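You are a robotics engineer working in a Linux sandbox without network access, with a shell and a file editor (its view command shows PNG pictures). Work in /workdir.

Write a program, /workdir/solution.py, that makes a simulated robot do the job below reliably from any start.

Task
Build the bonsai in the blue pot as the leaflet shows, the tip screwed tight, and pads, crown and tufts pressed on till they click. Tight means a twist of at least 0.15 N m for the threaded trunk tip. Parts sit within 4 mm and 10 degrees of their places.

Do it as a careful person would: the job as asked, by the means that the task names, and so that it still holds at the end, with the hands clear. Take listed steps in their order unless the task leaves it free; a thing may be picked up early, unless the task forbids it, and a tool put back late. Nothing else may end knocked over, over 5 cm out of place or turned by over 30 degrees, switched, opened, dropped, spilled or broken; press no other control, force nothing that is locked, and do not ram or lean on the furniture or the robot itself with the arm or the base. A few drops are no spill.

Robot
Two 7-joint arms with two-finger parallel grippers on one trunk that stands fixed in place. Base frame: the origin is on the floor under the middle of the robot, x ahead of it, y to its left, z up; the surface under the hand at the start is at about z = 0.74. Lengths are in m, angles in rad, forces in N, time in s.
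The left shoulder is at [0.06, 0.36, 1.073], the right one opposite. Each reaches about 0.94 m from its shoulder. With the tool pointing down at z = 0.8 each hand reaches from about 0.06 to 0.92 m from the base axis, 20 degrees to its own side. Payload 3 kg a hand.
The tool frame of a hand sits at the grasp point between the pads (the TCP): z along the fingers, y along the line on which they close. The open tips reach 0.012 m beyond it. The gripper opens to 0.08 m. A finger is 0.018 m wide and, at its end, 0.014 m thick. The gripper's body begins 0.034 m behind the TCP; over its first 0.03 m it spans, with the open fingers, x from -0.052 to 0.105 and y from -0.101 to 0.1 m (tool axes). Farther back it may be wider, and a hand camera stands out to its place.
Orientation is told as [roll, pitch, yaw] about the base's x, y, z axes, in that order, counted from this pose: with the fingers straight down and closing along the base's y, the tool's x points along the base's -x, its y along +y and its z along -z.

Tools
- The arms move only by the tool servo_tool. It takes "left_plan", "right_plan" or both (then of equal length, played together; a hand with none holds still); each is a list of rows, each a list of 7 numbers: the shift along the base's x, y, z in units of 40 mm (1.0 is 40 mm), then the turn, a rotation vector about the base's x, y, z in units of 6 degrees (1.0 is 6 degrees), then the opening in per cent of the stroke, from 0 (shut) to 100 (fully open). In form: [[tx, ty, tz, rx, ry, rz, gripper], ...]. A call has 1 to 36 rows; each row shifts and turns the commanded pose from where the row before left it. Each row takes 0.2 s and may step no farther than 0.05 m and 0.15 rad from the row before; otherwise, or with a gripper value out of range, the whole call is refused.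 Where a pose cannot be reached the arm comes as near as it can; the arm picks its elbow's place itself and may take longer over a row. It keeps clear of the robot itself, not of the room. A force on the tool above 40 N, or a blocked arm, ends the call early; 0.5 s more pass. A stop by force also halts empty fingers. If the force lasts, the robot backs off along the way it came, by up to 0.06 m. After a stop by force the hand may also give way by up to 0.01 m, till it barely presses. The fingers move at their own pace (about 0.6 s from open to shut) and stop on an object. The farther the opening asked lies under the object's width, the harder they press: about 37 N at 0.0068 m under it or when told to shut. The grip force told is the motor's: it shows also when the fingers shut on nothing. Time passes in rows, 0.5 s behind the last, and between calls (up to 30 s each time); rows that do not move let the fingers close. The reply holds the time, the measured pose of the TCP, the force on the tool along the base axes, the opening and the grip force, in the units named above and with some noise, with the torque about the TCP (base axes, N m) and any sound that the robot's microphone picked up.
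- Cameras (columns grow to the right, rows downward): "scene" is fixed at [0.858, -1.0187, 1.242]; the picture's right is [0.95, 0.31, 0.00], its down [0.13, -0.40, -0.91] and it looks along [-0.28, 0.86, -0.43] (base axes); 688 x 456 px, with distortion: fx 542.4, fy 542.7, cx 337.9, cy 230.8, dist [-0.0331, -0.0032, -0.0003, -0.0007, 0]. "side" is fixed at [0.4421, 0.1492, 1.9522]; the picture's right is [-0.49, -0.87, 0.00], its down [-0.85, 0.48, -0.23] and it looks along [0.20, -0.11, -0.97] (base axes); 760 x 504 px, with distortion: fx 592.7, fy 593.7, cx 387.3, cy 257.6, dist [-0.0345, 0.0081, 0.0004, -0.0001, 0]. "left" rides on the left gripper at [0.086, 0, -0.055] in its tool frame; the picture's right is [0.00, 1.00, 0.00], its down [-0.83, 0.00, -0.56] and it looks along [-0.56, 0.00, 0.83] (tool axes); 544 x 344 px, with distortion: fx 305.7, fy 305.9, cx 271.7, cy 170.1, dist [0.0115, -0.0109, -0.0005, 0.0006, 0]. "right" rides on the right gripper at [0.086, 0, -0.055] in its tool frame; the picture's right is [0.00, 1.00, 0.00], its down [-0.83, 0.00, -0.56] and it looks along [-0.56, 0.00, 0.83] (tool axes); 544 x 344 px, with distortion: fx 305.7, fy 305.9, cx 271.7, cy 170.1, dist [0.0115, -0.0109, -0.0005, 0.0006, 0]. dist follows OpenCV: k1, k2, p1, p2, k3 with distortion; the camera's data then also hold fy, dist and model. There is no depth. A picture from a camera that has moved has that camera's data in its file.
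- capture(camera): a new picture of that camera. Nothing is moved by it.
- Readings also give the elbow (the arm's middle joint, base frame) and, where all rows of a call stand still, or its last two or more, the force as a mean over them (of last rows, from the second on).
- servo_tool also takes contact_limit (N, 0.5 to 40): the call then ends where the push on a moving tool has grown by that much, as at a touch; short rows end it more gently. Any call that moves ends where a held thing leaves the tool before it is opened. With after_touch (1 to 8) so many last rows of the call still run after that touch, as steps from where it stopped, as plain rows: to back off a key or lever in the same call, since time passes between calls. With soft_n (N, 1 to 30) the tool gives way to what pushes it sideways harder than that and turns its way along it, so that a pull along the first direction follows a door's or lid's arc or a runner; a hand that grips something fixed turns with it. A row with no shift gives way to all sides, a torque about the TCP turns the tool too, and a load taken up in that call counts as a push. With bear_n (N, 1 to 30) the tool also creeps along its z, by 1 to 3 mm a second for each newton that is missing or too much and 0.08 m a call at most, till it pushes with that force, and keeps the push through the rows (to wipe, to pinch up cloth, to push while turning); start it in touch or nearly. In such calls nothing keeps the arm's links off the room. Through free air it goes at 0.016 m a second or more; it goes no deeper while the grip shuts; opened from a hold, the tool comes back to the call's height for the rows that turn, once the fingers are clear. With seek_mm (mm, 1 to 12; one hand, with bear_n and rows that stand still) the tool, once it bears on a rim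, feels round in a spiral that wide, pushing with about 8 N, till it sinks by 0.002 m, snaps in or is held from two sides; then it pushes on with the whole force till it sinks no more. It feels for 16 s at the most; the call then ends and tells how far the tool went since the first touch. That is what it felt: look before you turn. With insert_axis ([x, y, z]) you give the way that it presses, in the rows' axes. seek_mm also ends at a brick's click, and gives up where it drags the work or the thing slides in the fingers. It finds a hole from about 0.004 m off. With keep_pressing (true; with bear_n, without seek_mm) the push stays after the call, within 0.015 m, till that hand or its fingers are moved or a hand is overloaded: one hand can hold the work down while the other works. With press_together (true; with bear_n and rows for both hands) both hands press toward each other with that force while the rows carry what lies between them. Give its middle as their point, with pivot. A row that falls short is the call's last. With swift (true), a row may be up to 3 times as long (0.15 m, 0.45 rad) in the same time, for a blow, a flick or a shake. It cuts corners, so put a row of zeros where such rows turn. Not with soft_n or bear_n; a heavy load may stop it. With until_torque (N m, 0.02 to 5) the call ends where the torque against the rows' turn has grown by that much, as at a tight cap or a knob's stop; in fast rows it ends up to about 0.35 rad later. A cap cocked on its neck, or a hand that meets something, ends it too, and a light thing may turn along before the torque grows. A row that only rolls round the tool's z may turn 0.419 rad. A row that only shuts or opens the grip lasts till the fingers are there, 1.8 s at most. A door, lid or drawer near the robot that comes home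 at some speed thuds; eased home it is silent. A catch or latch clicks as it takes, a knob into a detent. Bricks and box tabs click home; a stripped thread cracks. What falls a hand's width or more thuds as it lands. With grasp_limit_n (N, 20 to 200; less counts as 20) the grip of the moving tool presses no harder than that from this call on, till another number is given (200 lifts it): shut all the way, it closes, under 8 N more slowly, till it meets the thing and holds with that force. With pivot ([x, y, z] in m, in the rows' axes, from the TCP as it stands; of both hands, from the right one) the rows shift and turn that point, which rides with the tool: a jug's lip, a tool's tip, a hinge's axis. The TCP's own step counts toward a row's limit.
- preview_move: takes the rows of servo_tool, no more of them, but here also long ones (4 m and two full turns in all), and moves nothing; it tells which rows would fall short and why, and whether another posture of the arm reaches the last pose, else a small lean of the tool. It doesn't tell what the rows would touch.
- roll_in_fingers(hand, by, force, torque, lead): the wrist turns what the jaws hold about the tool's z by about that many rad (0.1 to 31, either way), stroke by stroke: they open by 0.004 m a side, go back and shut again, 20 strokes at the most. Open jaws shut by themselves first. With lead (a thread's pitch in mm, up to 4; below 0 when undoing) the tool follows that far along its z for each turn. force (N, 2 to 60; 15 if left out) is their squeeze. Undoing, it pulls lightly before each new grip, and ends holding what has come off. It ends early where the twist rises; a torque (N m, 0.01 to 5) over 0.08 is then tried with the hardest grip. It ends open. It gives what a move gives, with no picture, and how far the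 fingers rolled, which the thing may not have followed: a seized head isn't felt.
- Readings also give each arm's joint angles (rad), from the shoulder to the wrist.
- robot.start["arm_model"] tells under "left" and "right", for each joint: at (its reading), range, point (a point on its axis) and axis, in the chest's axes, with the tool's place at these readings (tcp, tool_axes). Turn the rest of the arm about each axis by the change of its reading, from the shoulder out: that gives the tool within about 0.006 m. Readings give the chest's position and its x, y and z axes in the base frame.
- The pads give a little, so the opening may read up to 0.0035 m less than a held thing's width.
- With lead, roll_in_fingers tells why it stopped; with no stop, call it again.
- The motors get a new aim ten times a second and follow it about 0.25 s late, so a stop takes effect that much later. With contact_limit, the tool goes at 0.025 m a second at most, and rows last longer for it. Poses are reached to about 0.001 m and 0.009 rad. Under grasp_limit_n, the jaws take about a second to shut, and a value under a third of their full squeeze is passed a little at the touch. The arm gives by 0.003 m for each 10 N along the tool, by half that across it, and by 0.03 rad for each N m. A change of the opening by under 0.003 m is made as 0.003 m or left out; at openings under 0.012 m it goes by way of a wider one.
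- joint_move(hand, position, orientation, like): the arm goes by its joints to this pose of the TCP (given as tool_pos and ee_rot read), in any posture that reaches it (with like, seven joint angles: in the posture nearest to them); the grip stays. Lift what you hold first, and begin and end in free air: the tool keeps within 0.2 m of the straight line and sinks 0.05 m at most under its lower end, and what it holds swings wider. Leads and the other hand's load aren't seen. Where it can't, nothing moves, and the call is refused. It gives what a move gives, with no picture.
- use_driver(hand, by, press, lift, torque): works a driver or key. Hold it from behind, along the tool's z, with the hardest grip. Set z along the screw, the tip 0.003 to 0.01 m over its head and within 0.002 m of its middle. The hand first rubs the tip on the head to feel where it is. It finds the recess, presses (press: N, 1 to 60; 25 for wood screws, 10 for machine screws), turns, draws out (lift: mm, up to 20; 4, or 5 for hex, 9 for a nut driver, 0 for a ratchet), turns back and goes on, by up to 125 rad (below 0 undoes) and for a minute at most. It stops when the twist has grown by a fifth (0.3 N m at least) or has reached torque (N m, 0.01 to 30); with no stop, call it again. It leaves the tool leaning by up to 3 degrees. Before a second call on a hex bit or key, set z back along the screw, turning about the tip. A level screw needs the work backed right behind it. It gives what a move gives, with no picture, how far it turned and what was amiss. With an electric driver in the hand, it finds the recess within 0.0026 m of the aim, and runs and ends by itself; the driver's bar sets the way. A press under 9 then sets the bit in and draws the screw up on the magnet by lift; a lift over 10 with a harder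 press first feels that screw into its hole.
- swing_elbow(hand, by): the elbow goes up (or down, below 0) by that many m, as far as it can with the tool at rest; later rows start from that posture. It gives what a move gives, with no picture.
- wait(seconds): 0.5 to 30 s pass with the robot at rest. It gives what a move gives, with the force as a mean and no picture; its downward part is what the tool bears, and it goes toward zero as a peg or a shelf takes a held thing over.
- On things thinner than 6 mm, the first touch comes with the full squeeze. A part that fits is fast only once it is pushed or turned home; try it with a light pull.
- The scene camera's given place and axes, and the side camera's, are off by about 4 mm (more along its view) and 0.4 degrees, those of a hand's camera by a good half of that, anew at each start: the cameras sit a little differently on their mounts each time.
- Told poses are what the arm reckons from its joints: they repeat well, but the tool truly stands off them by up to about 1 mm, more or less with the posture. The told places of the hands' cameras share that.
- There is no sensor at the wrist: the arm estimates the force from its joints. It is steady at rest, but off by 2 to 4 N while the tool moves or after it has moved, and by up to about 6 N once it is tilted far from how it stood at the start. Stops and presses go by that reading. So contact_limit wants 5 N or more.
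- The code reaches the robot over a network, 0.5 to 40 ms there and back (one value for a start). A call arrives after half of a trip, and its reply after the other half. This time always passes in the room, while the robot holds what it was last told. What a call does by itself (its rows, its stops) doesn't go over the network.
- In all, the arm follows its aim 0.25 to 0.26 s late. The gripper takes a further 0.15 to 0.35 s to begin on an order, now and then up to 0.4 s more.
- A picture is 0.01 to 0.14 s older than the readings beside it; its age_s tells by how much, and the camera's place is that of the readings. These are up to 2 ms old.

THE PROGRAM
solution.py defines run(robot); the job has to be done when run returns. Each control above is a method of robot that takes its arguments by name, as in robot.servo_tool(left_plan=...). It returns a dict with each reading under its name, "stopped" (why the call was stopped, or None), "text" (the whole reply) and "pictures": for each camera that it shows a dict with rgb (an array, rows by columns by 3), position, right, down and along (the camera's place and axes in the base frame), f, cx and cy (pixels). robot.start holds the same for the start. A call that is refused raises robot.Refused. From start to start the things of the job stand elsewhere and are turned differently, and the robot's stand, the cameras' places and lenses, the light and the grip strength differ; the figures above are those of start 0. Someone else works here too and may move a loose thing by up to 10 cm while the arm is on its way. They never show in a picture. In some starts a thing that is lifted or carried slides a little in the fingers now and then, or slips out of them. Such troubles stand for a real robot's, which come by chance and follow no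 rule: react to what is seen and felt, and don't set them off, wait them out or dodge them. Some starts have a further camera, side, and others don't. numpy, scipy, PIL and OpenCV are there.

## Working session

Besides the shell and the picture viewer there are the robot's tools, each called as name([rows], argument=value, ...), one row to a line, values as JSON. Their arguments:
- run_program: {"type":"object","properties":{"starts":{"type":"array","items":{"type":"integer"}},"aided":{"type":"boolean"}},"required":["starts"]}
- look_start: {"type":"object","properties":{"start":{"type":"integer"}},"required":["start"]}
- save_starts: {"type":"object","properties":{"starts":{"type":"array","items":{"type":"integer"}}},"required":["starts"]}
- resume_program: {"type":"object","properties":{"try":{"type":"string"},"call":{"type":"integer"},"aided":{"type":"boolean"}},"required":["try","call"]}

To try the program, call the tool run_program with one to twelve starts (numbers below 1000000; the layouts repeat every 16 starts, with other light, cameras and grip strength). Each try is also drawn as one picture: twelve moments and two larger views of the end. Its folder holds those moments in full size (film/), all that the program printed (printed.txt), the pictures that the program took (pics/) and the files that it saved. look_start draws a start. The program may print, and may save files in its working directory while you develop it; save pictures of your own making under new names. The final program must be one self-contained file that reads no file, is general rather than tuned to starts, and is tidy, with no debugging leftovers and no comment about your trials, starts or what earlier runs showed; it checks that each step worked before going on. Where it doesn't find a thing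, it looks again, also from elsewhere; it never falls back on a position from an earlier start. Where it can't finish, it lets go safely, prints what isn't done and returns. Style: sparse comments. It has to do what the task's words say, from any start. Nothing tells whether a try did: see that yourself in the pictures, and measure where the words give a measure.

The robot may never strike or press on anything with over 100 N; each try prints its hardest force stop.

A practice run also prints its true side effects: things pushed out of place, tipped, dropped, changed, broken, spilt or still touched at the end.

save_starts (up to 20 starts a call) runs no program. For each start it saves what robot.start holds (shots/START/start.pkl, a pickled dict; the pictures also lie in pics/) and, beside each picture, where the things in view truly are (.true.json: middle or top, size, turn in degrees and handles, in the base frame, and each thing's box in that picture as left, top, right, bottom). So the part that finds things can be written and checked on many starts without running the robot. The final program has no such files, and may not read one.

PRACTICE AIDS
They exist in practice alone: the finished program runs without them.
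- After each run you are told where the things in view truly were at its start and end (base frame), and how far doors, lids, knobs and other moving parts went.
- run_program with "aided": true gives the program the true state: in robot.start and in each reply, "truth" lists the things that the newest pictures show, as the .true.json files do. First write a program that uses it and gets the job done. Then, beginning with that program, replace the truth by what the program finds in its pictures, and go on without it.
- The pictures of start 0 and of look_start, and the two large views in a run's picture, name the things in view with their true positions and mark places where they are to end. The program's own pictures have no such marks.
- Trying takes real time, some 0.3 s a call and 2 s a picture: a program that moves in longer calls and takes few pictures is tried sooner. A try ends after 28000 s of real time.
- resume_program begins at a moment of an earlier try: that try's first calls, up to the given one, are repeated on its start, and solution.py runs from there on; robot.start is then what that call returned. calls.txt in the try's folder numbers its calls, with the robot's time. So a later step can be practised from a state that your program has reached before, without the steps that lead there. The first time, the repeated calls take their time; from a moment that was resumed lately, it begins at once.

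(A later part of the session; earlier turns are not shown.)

View /workdir/tmp/a.png

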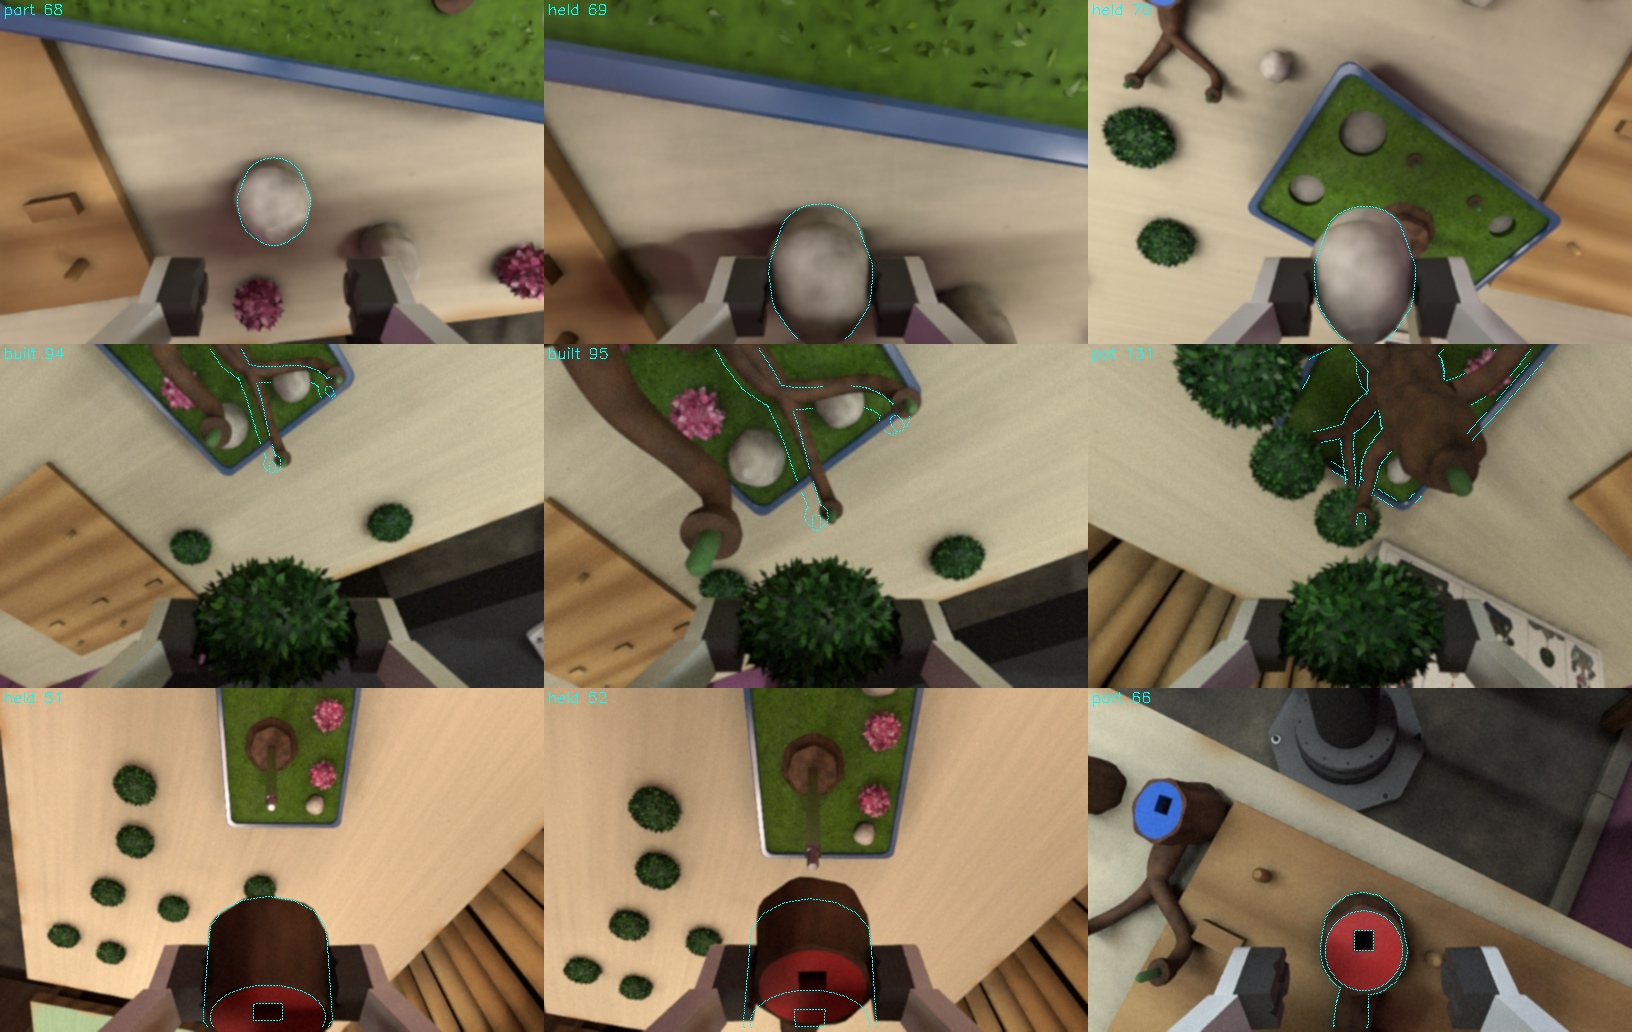

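```bash
cd /workdir && wc -l src/*.py && cat tmp/mk.sh tmp/dev.py tmp/ed.py && cat src/a_base.py src/b_models.py
```

```text
   98 src/a_base.py
  229 src/b_models.py
  254 src/c_view.py
  109 src/d_arm.py
  203 src/e_hand.py
  227 src/f_find.py
  151 src/g_bench.py
  134 src/h_plan.py
  516 src/i_job.py
 1921 total
#!/bin/bash
# mk.sh [extra files]: builds solution.py
cd /workdir; cat src/[a-z]_*.py "$@" > solution.py; python3 -m py_compile solution.py && wc -l solution.py


# ================================================================ DEV
import time as _time, pickle as _pickle
np.set_printoptions(precision=1, suppress=True, linewidth=200)
_R = {'calls': 0, 'states': {}}
_LOG = open("log.txt", "w")
def _log(*a):
    print(f"[{_R['r'].get('t', 0):.0f}|{_time.process_time():.0f}|c{_R['calls']}]", *a, flush=True, file=_LOG)
def _p(T): return f"{T[:3, 3] * 1e3} z{T[:3, 2].round(2).tolist()} h{np.degrees(heading(T[:3, 0])):.1f}"
def _d(A, B):
    d = difference(A, B); return f"{d[:3] * 1e3}mm {np.degrees(d[3:])}deg"
def _wrap(cls, name, after):
    f = getattr(cls, name)
    def g(self, *a, **k):
        return after(f, self, *a, **k)
    setattr(cls, name, g)
class _Count:
    def __init__(s, r): s.r = r; s.start = r.start; s.Refused = r.Refused
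    def __getattr__(s, k):
        f = getattr(s.r, k)
        def g(**a):
            _R['calls'] += 1
            return f(**a)
        return g
def _init(f, self, robot):
    f(self, _Count(robot)); _R['r'] = self.hands[0].readings; _R['b'] = self; _R['n'] = 0
_wrap(Builder, '__init__', _init)
def _note(f, self, reply):
    st = str(reply['stopped'])
    if (reply['stopped'] and 'changed by as' not in st) or reply.get('heard') or 'fingers rolled' in reply:
        _log('   ', self.name, 'stopped:', st[:150], '| heard', reply.get('heard'), 'F', reply[self.name + '_force'], 'w', reply[self.name + '_gripper_width'], 'z', reply[self.name + '_tool_pos'][2],
             [(k[-12:], v) for k, v in reply.items() if 'went' in k or 'rolled' in k])
    return f(self, reply)
_wrap(Hand, 'note', _note)
def _look(f, self):
    pic = self.robot.capture(camera=self.name)["pictures"][self.name]
    v = self.view(pic); _R['n'] += 1; v.n = _R['n']
    _R.setdefault('views', {})[v.n] = (self.name, {k: x for k, x in pic.items() if k != 'rgb'}, self.mount.copy(), self.gain.copy(), v.tool, v.width, v.load)
    return v
_wrap(Hand, 'look', _look)
_fit = fit_pose
def fit_pose(model, start, views, *a, **k):
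    fit = _fit(model, start, views, *a, **k)
    if _R.get('tag'):
        _log('  ', _R['tag'], [v.n for v in views], _d(fit.T, start), f"share {fit.share():.2f} n{len(fit.seen)} last {fit.seen[-fit.latest:].mean() if fit.latest else 0:.2f} n{fit.latest}")
        _R.setdefault('fits', []).append((_R['tag'], [v.n for v in views], model.points.astype('f4'), model.pieces, start, fit.T))
    return fit
def _tag(name):
    def w(f, self, *a, **k):
        _R['tag'] = name
        try: return f(self, *a, **k)
        finally: _R['tag'] = None
    return w
for _n in ('refit_part', 'refit_pot', 'refit_built'): _wrap(Builder, _n, _tag(_n[6:]))
_fh = Builder.fit_held
Builder.fit_held = staticmethod(lambda *a: _tag('held')(lambda s, *a: _fh(*a), None, *a))
def _state(self):
    b = self.bench
    return _pickle.dumps((dict(b.__dict__, loose=[(p.kind, p.T) for p in b.loose], built=len(b.built)), self.pot_home,
                          [(h.mount, h.gain, h.aim, h.opening) for h in self.hands]))
def _stock(f, self):
    f(self); b = self.bench
    _log('pot', _p(b.pot), 'mounts', [(h.mount * 1e3) for h in self.hands])
    _log('loose', len(b.loose), [(p.kind, *(p.T[:2, 3] * 1e3).round().astype(int).tolist(), round(np.degrees(tilt_of(p.T)))) for p in b.loose])
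    _R['states'][_R['calls']] = _state(self)
    if 'bench' not in _R:
        _R['bench'] = _pickle.dumps((dict(b.__dict__, loose=[(p.kind, p.T) for p in b.loose], built=[]), {k: v for k, v in self.hands[0].robot.start.items() if k != 'pictures'}))
        open('bench.pkl', 'wb').write(_R['bench'])
_wrap(Builder, 'take_stock', _stock)
def _take(f, self, part, p):
    T = p.hold.T
    _log('plan', part.kind, p.hand.name, f"cost {p.cost:.2f} lean {np.degrees(np.arctan2(-T[0, 2], -T[2, 2])):.0f} w {p.hold.width * 1e3:.0f} at {apply(T, grip_point(part.kind)) * 1e3} drop {p.hold.drop * 1e3:.0f}", 'from', _p(p.start @ inverse(T)), 'to', _p(p.goal @ inverse(T)))
    r = f(self, part, p)
    _log('  took' if r else '  REPLAN', part.kind, 'w', p.hand.width, 'grip', p.hand.readings[p.hand.name + '_finger_force'])
    return r
_wrap(Builder, 'take', _take)
def _say(name, text):
    def w(f, self, *a, **k):
        _log('>>', name, text(self, *a)); return f(self, *a, **k)
    _wrap(Builder, name, w)
_say('move_aside', lambda s, p, *a: (p.kind, p.T[:2, 3] * 1e3))
_say('shift_pot', lambda s, T: _d(T, s.bench.pot))
_say('make_room', lambda s: '')
_say('confirm', lambda *a: '')
_wrap(Hand, 'raise_elbow', lambda f, s: (lambda q, c: (f(s), _R['calls'] > c + 1 and _log('    elbow', _R['calls'] - c, s.name, q.round(2).tolist(), s.joints.round(2).tolist())))(s.joints, _R['calls']))
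_lower = Builder.lower
def _lw(hand, goal, by):
    h = _lower(hand, goal, by); _R['goal'] = goal
    _log(f'  lowered to {h * 1e3:.1f} (asked {by * 1e3:.0f}) off', _d(hand.tool @ hand.hold, goal), 'F', hand.readings[hand.name + '_force'], 'w', hand.width); return h
Builder.lower = staticmethod(_lw)
def _press(f, self, force, seek=0):
    f(self, force, seek); _log(f'  pressed {force} seek {seek} off', _d(self.tool @ self.hold, _R['goal']), 'F', self.readings[self.name + '_force'], 'w', self.width)
_wrap(Hand, 'press', _press)
def _do(f, self, step):
    _log('==', self.steps.index(step), step.name); _R['states'][_R['calls']] = _state(self); f(self, step)
_wrap(Builder, 'do', _do)
_print = print
def print(*a, **k):
    _print(*a, **k)
    if 'file' not in k:
        _print('!!!', *a, file=_LOG, flush=True)
        import sys, traceback
        if sys.exc_info()[0] not in (None, Trouble): _print(traceback.format_exc(), file=_LOG, flush=True)
def _rt(f, self, tools, goal):
    try: f(self, tools, goal)
    finally:
        q = self.chain.solve(goal[None])[0][0]
        if np.abs(q - self.joints).max() > 0.8 or norm(difference(self.tool, goal)[:3]) > 0.003:
            _log('    travel', self.name, _d(self.tool, goal), 'ik', q.round(2).tolist(), 'real', self.joints.round(2).tolist())
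_wrap(Hand, 'run_through', _rt)
_run = run
def _dump(): _pickle.dump({k: _R.get(k) for k in ('views', 'fits', 'states')}, open('dev.pkl', 'wb'))
def run(robot):
    try: _run(robot)
    finally: _dump()
def _resume(robot, folder, call):
    start = _pickle.load(open(f'/workdir/runs/{folder}/bench.pkl', 'rb'))[1]
    start['pictures'] = _pickle.load(open('/workdir/shots/0/start.pkl', 'rb'))['pictures']
    d, home, hs = _pickle.loads(_pickle.load(open(f'/workdir/runs/{folder}/dev.pkl', 'rb'))['states'][call])
    class R:
        def __getattr__(s, k): return getattr(robot, k)
    r = R(); r.start = start
    B = Builder(r)
    B.hands[0].readings.update(robot.start)
    b = B.bench; b.__dict__.update(d); b.loose = [Part(*p) for p in d['loose']]; b.built = B.steps[:d['built']]; B.pot_home = home
    for h, (m, g, aim, o) in zip(B.hands, hs):
        h.mount[:] = m; h.gain[:] = g; h.aim = aim; h.opening = o; h.camera = pose(np.array([[0, 1, 0], [-.8305, 0, -.557], [-.557, 0, .8305]]).T, [.086, 0, -.055])
    _R['calls'] = call; _R['bench'] = 1
    open('bench.pkl', 'wb').write(open(f'/workdir/runs/{folder}/bench.pkl', 'rb').read())
    return B
def sub(f,a,b):
    s=open('/workdir/src/'+f).read(); assert s.count(a)==1,(f,a,s.count(a)); open('/workdir/src/'+f,'w').write(s.replace(a,b))
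def cut(f,a,b,new):
    s=open('/workdir/src/'+f).read(); i=s.index(a); j=s.index(b,i) if b else len(s); open('/workdir/src/'+f,'w').write(s[:i]+new+s[j:])
"""Builds the cloud bonsai kit with two arms, guided by the hand cameras."""
from copy import copy
from functools import cache, cached_property
from itertools import combinations, product

import cv2
import numpy as np
from scipy.interpolate import CubicSpline
from scipy.optimize import linear_sum_assignment
from scipy.spatial.distance import cdist
from scipy.spatial.transform import Rotation

MM = 1e-3
UP = np.array([0.0, 0.0, 1.0])
DOWNWARD = np.diag([-1.0, 1.0, -1.0])
HANDS = ("left", "right")


# ---------------------------------------------------------------- geometry

def unit(v):
    v = np.asarray(v, float)
    return v / np.maximum(np.linalg.norm(v, axis=-1, keepdims=True), 1e-12)


def norm(v):
    return float(np.linalg.norm(v))


def turn(rotvec):
    return cv2.Rodrigues(np.asarray(rotvec, float))[0]


def rotvec(R):
    return Rotation.from_matrix(R).as_rotvec()


def yawed(angle):
    return turn(UP * angle)


def align(a, b):
    """The smallest turn that takes direction a to direction b."""
    axis = np.cross(unit(a), unit(b))
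    return turn(unit(axis) * np.arctan2(norm(axis), unit(a) @ unit(b)))


def pose(R=None, p=(0, 0, 0)):
    T = np.eye(4)
    T[:3, 3] = p
    if R is not None:
        T[:3, :3] = R
    return T


def inverse(T):
    return pose(T[:3, :3].T, -T[:3, :3].T @ T[:3, 3])


def apply(T, points):
    return np.asarray(points, float) @ T[:3, :3].T + T[:3, 3]


def shifted(T, by):
    return pose(T[:3, :3], T[:3, 3] + by)


def nudged(T, step):
    """T shifted by step[:3] and turned about its origin by step[3:]."""
    return pose(turn(step[3:]) @ T[:3, :3], T[:3, 3] + step[:3])


def difference(A, B):
    """The shift and turn that take pose B to pose A."""
    return np.r_[A[:3, 3] - B[:3, 3], rotvec(A[:3, :3] @ B[:3, :3].T)]


def untwisted(T, like):
    """T with its turn about its own z taken from `like`."""
    return pose(align(like[:3, 2], T[:3, 2]) @ like[:3, :3], T[:3, 3])


def facing(place, yaw=0.0, pitch=0.0):
    """A tool pose, in degrees from straight down; a negative pitch lifts the camera's side."""
    return pose(yawed(np.radians(yaw)) @ turn([0, -np.radians(pitch), 0]) @ DOWNWARD, place)


def heading(v):
    return float(np.arctan2(v[1], v[0]))


def tilt_of(T):
    return float(np.arccos(np.clip(T[2, 2], -1, 1)))


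def ring(x, y, z, r, n=16):
    a = np.arange(n) * 2 * np.pi / n
    return np.c_[x + r * np.cos(a), y + r * np.sin(a), np.full(n, z)]


# ---------------------------------------------------------------- the kit (mm; built parts share the pot's axes)

BARK, DISC, HOLE, PEG, RIM, IN_MOSS, STEEL, LEAF, BLOSSOM, STONE, FINGER, BLANK = range(1, 13)
# The mix of red, green and blue in which a material stands out; all zero means any contrast.
MATERIALS = {m: np.array(mix, float) for m, mix in {
    BARK: (-0.33, -0.33, -0.33), DISC: (0.4, 0.3, 0.4), HOLE: (-0.4, -0.3, -0.4), PEG: (-1.5, 1.5, 0),
    RIM: (0, -1, 1), IN_MOSS: (0, -1, 1), STEEL: (0, 0, 0), LEAF: (-0.6, 0, -0.2), BLOSSOM: (0.5, -1, 0),
    STONE: (0, 0, 0), FINGER: (-0.33, -0.33, -0.33)}.items()}
# How far a material's contour strays from its model, in mm.
ROUGHNESS = np.array([1, 0.7, 0.1, 0.1, 0.2, 0.5, 0.2, 0.3, 1.5, 1.5, 0.8, 0.2, 1]) * MM
COVERS = [(DISC, BARK), (HOLE, DISC), (PEG, BARK), (STEEL, IN_MOSS), (STEEL, RIM), (PEG, IN_MOSS), (STEEL, DISC),
          (STEEL, HOLE), (STEEL, BARK)]

SECTION_HEIGHT, SECTION_PITCH = 25.5, 26.0
PEG_FOOT, PEG_LENGTH = 28.0, 9.0
# foot and top as (x, y, radius), the coloured disc's radius, and each twig's nodes up to its peg
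SECTIONS = {
    "red": ((0, 0, 20.9), (-4, 0, 18.8), 16.65,
            [[(-21, 4, 13.5), (-50, 6, 11), (-72, 25, 10.6), (-85, 32, 19), (-88, 33, 25)],
             [(-21, 4, 13.5), (-51, 7, 10.6), (-82, -14.6, 9), (-99, -24, 18), (-104, -25, 25)]]),
    "yellow": ((-4, 0, 18.9), (4, -1, 17.4), 15.28,
               [[(17, 1, 13), (52, -3, 10.5), (82, -15.5, 9.3), (100, -21.5, 17.5), (104, -22, 25)],
                [(17, -1, 13), (48, -3.5, 10.8), (69.7, 22.5, 9.6), (81.5, 33, 18.4), (86, 34, 25)]]),
    "blue": ((4, -1, 17.7), (2, 3, 16.1), 13.85,
             [[(0, 13, 13), (5, 39, 10.7), (18.7, 59, 9.7), (26, 71.3, 17.5), (27, 74, 25)],
              [(1, 13, 13), (4, 39, 10.2), (-19, 56, 9.2), (-29.7, 66.5, 17.5), (-30, 70, 25)]]),
    "white": ((2, 3, 16.1), (-3, 0, 14.8), 12.55,
              [[(-11, -1, 13), (-32, 0.2, 10.5), (-44, -4.6, 10.5), (-54, -7.4, 17.2), (-56, -8, 25)]]),
    "orange": ((-3, 0, 14.9), (0, 0, 13.1), 10.83,
               [[(11, -1, 12.7), (26, -8.6, 12), (43, -7.7, 12), (49.3, -6.8, 18), (52, -8, 25)]]),
}
POT_HALF = (105, 70)
MOSS, RIM_TOP, STUMP_TOP, ROD_TOP, STUD_TOP = 43.5, 47.0, 57.5, 186.0, 198.7
ROD = (-8, 16)
HOLLOW_DEPTH = 6.0
HOLLOWS = {"large rock": (66, -34, 16.7), "medium rock": (74, 28, 13.65), "small rock": (-72, -36, 10.65)}
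TUFT_PEGS = [(24, -40, 46.3), (-36, -40, 46.3)]
# (height, radius) pairs of the round parts
PROFILES = {
    "large rock": [(0, 15), (10, 15.5), (18, 16.7), (28, 14.3), (36, 9), (40, 3)],
    "medium rock": [(0, 12), (8, 12.3), (14, 13.5), (22, 11.5), (28, 7.3), (31, 2.3)],
    "small rock": [(0, 9), (7, 9.3), (12, 10.8), (18, 9.5), (23.5, 6), (26, 2)],
    "tuft": [(0, 9.6), (5.4, 13.9), (10.7, 14.1), (17.2, 11.6), (21.4, 4.9)],
    "pad": [(0, 21), (6, 25.9), (12, 25.3), (19, 20.9), (23.9, 7)],
    "crown": [(0, 23), (7, 29), (15, 29), (25, 23), (32, 8)],
    "tip": [(0, 13), (15.2, 12.8), (26.2, 7.2), (30, 4)],
}
TIP_PEG_FOOT = 30.0
LEAFLET_WIDTH = 0.42


class Model:
    """A body as convex pieces, each a material and its corner points; higher pieces cover lower ones."""

    def __init__(self, pieces):
        pieces = sorted(pieces, key=lambda piece: piece[1][:, 2].max())
        self.points = np.vstack([points for _, points in pieces]) * MM
        ends = np.cumsum([0] + [len(points) for _, points in pieces])
        self.pieces = [(m, np.arange(ends[i], ends[i + 1])) for i, (m, _) in enumerate(pieces)]

    def bodies(self, T):
        return [apply(T, self.points[index]) for _, index in self.pieces]


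def box(x0, x1, y0, y1, z0, z1):
    return np.array([[x, y, z] for x in (x0, x1) for y in (y0, y1) for z in (z0, z1)], float)


def lathe(x, y, profile, n=16):
    return np.vstack([ring(x, y, z, r, n) for z, r in profile])


def twig_line(nodes, n=12):
    line = CubicSpline(np.linspace(0, 1, len(nodes)), nodes, bc_type="natural")(np.linspace(0, 1, n + 1))
    return line, np.linspace(5.8, 2.8, n + 1)


def twig_pieces(nodes):
    line, radii = twig_line(nodes)
    along = unit(np.gradient(line, axis=0))
    side = unit(np.cross(UP, line[-1] - line[0]))
    side = unit(side - along * (along @ side)[:, None])
    circle = ring(0, 0, 0, 1, 12)
    rings = line[:, None] + radii[:, None, None] * (side[:, None] * circle[:, :1]
                                                    + np.cross(along, side)[:, None] * circle[:, 1:2])
    return [(BARK, np.vstack(rings[i:i + 2])) for i in range(len(line) - 1)]


def peg_pieces(x, y, z):
    return [(BARK, lathe(x, y, [(z - 3.3, 5.9), (z, 5.9)])),
            (PEG, lathe(x, y, [(z, 2.04), (z + PEG_LENGTH - 1.1, 2.04), (z + PEG_LENGTH - 0.1, 1.04)], 12))]


def section_pieces(name):
    foot, top, disc, twigs = SECTIONS[name]
    h = SECTION_HEIGHT
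    pieces = [(BARK, np.vstack([ring(foot[0], foot[1], 0, foot[2]), ring(top[0], top[1], h - 0.1, top[2])])),
              (DISC, ring(top[0], top[1], h, disc, 32))]
    pieces.append((HOLE, box(-4.11, 4.11, -4.11, 4.11, h + 0.02, h + 0.02)))
    for nodes in twigs:
        pieces += twig_pieces(nodes) + peg_pieces(*nodes[-1][:2], PEG_FOOT)
    return pieces


def rod_pieces(above):
    x, y = ROD
    return [(STEEL, box(x - 4, x + 4, y - 4, y + 4, above, ROD_TOP)),
            (STEEL, lathe(x, y, [(ROD_TOP, 2.9), (STUD_TOP - 1, 2.9), (STUD_TOP, 1.9)]))]


def tray_pieces():
    (x, y), wall, rim = POT_HALF, 5.8, RIM_TOP
    pieces = []
    for s in (-1, 1):
        pieces.append((RIM, np.vstack([box(12 - x, x - 12, s * (y - wall), s * (y - wall), MOSS, rim),
                                       box(12 - x, x - 12, s * y, s * y, rim, rim)])))
        pieces.append((RIM, np.vstack([box(s * (x - wall), s * (x - wall), 12 - y, y - 12, MOSS, rim),
                                       box(s * x, s * x, 12 - y, y - 12, rim, rim)])))
        pieces += [(BLANK, box(s * (x - 14), s * (x + 2), t * (y - 14), t * (y + 2), MOSS, rim + 1)) for t in (-1, 1)]
    pieces += [(IN_MOSS, ring(hx, hy, MOSS, r, 32)) for hx, hy, r in HOLLOWS.values()]
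    for px, py, pz in TUFT_PEGS:
        pieces += [(IN_MOSS, lathe(px, py, [(MOSS, 5.75), (pz, 5.75)])),
                   (BLANK, lathe(px, py, [(pz, 2), (pz + PEG_LENGTH, 2)]))]
    return pieces + [(IN_MOSS, lathe(*ROD, [(MOSS, 28.5), (STUMP_TOP, 20.9)]))]


def part_pieces(kind):
    if kind in SECTIONS:
        return section_pieces(kind)
    if kind == "tip":
        return [(BARK, lathe(0, 0, PROFILES[kind][:3])), (BARK, lathe(0, 0, PROFILES[kind][2:]))] + peg_pieces(
            0, 0, TIP_PEG_FOOT)
    material = STONE if kind in HOLLOWS else BLOSSOM if kind == "tuft" else LEAF
    return [(material, lathe(0, 0, PROFILES[kind], 24))]


def finger_pieces(width):
    """Both fingers in the tool frame, in m."""
    pieces = []
    for s in (-1, 1):
        inner = s * width / 2 / MM
        tip = box(-9.5, 9.5, inner, inner + s * 15, -10, 12)
        shank = np.vstack([box(-10, 10, inner + s * 4, inner + s * 15, -10, -10),
                           box(-11, 11, inner + s * 14, inner + s * 27, -50, -26)])
        pieces += [tip * MM, shank * MM]
    return pieces


def finger_model(width):
    """The fingers' edges that their own camera sees against the table."""
    y, pieces = width / 2 / MM, []
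    for s in (-1, 1):
        pieces += [(FINGER, box(8.61, 8.61, s * (y + 1), s * (y + 9.61), -6.05, 9.27)),
                   (FINGER, box(-8.61, 8.61, s * (y + 1), s * (y + 8.38), -6.05, -6.05)),
                   (BLANK, box(-10, 10, s * (y - 2), s * (y + 2.5), -9, 11))]
    return Model(pieces)


def balls_at(points, radius):
    points = np.reshape(points, (-1, 3))
    return np.c_[points, np.broadcast_to(radius, len(points))]


def spaced(corners, step):
    """Points along the line through the corners."""
    corners = np.asarray(corners, float)
    run = np.r_[0, np.cumsum(np.linalg.norm(np.diff(corners, axis=0), axis=1))]
    at = np.linspace(0, run[-1], int(run[-1] / step) + 2)
    return np.column_stack([np.interp(at, run, column) for column in corners.T])


def shell_balls(x, y, profile):
    rings = [ring(x, y, z - 2, max(r - 2, 0), int(r) + 1) for z, r in spaced([*profile, (profile[-1][0], 0)], 7)]
    return balls_at(np.vstack(rings), 3)


def peg_balls(x, y, z):
    return np.array([[x, y, z - 3, 6], [x, y, z + 3, 2.5], [x, y, z + PEG_LENGTH - 2, 2.5]])


def twig_balls(name):
    return np.vstack([balls for nodes in SECTIONS[name][3]
                      for balls in (balls_at(*twig_line(nodes, 18)), peg_balls(*nodes[-1][:2], PEG_FOOT))]) * MM


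def part_balls(kind):
    if kind in SECTIONS:
        foot, top = SECTIONS[kind][:2]
        body = [shell_balls(*foot[:2], [(3, foot[2]), (10, foot[2])]),
                shell_balls(*top[:2], [(17, top[2]), (SECTION_HEIGHT, top[2])])]
        return np.vstack([np.vstack(body) * MM, twig_balls(kind)])
    pegs = [peg_balls(0, 0, TIP_PEG_FOOT)] if kind == "tip" else []
    return np.vstack([shell_balls(0, 0, PROFILES[kind]), *pegs]) * MM


def pot_balls():
    x, y = np.array(POT_HALF) - 3
    walls = [spaced([(x, y, z), (-x, y, z), (-x, -y, z), (x, -y, z), (x, y, z)], 8) for z in (14, 29, RIM_TOP - 3)]
    moss = [spaced([(9 - x, row, MOSS - 3), (x - 9, row, MOSS - 3)], 13) for row in np.arange(9 - y, y, 13)]
    return np.vstack([balls_at(np.vstack(walls + moss), 3.3), shell_balls(*ROD, [(MOSS, 28.5), (STUMP_TOP, 21)]),
                      balls_at(spaced([(*ROD, STUMP_TOP), (*ROD, ROD_TOP - 4)], 4), 5.4),
                      balls_at(spaced([(*ROD, ROD_TOP), (*ROD, STUD_TOP - 2.5)], 3), 3.2),
                      *(peg_balls(*peg) for peg in TUFT_PEGS)]) * MM


class Step:
    """One part's seat in the pot's frame, how far above it the part enters, and the section that bears it."""

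    def __init__(self, kind, seat, entry, on=None):
        self.kind, self.seat, self.entry, self.on = kind, pose(None, np.array(seat) * MM), entry * MM, on
        self.name = kind + " section" * (kind in SECTIONS) + (f" on the {on.name}" if on else "")


def leaflet_steps():
    rocks = [Step(kind, (x, y, MOSS - HOLLOW_DEPTH), HOLLOW_DEPTH) for kind, (x, y, _) in HOLLOWS.items()]
    tufts = [Step("tuft", peg, PEG_LENGTH) for peg in TUFT_PEGS]
    levels = STUMP_TOP + SECTION_PITCH * np.arange(len(SECTIONS) + 1)
    trunk = [Step(name, (*ROD, z), STUD_TOP - z) for name, z in zip([*SECTIONS, "tip"], levels)]
    pads = [Step("pad", (*np.add(ROD, nodes[-1][:2]), z + PEG_FOOT), PEG_LENGTH, section)
            for section, z in zip(trunk[:-1], levels) for nodes in SECTIONS[section.kind][3]]
    return rocks + tufts + trunk + pads + [Step("crown", (*ROD, levels[-1] + TIP_PEG_FOOT), PEG_LENGTH, trunk[-1])]


KINDS = [*SECTIONS, *PROFILES]
MODELS = {kind: Model(part_pieces(kind)) for kind in KINDS}
BALLS = {kind: part_balls(kind) for kind in KINDS}
POT_BALLS = pot_balls()
```

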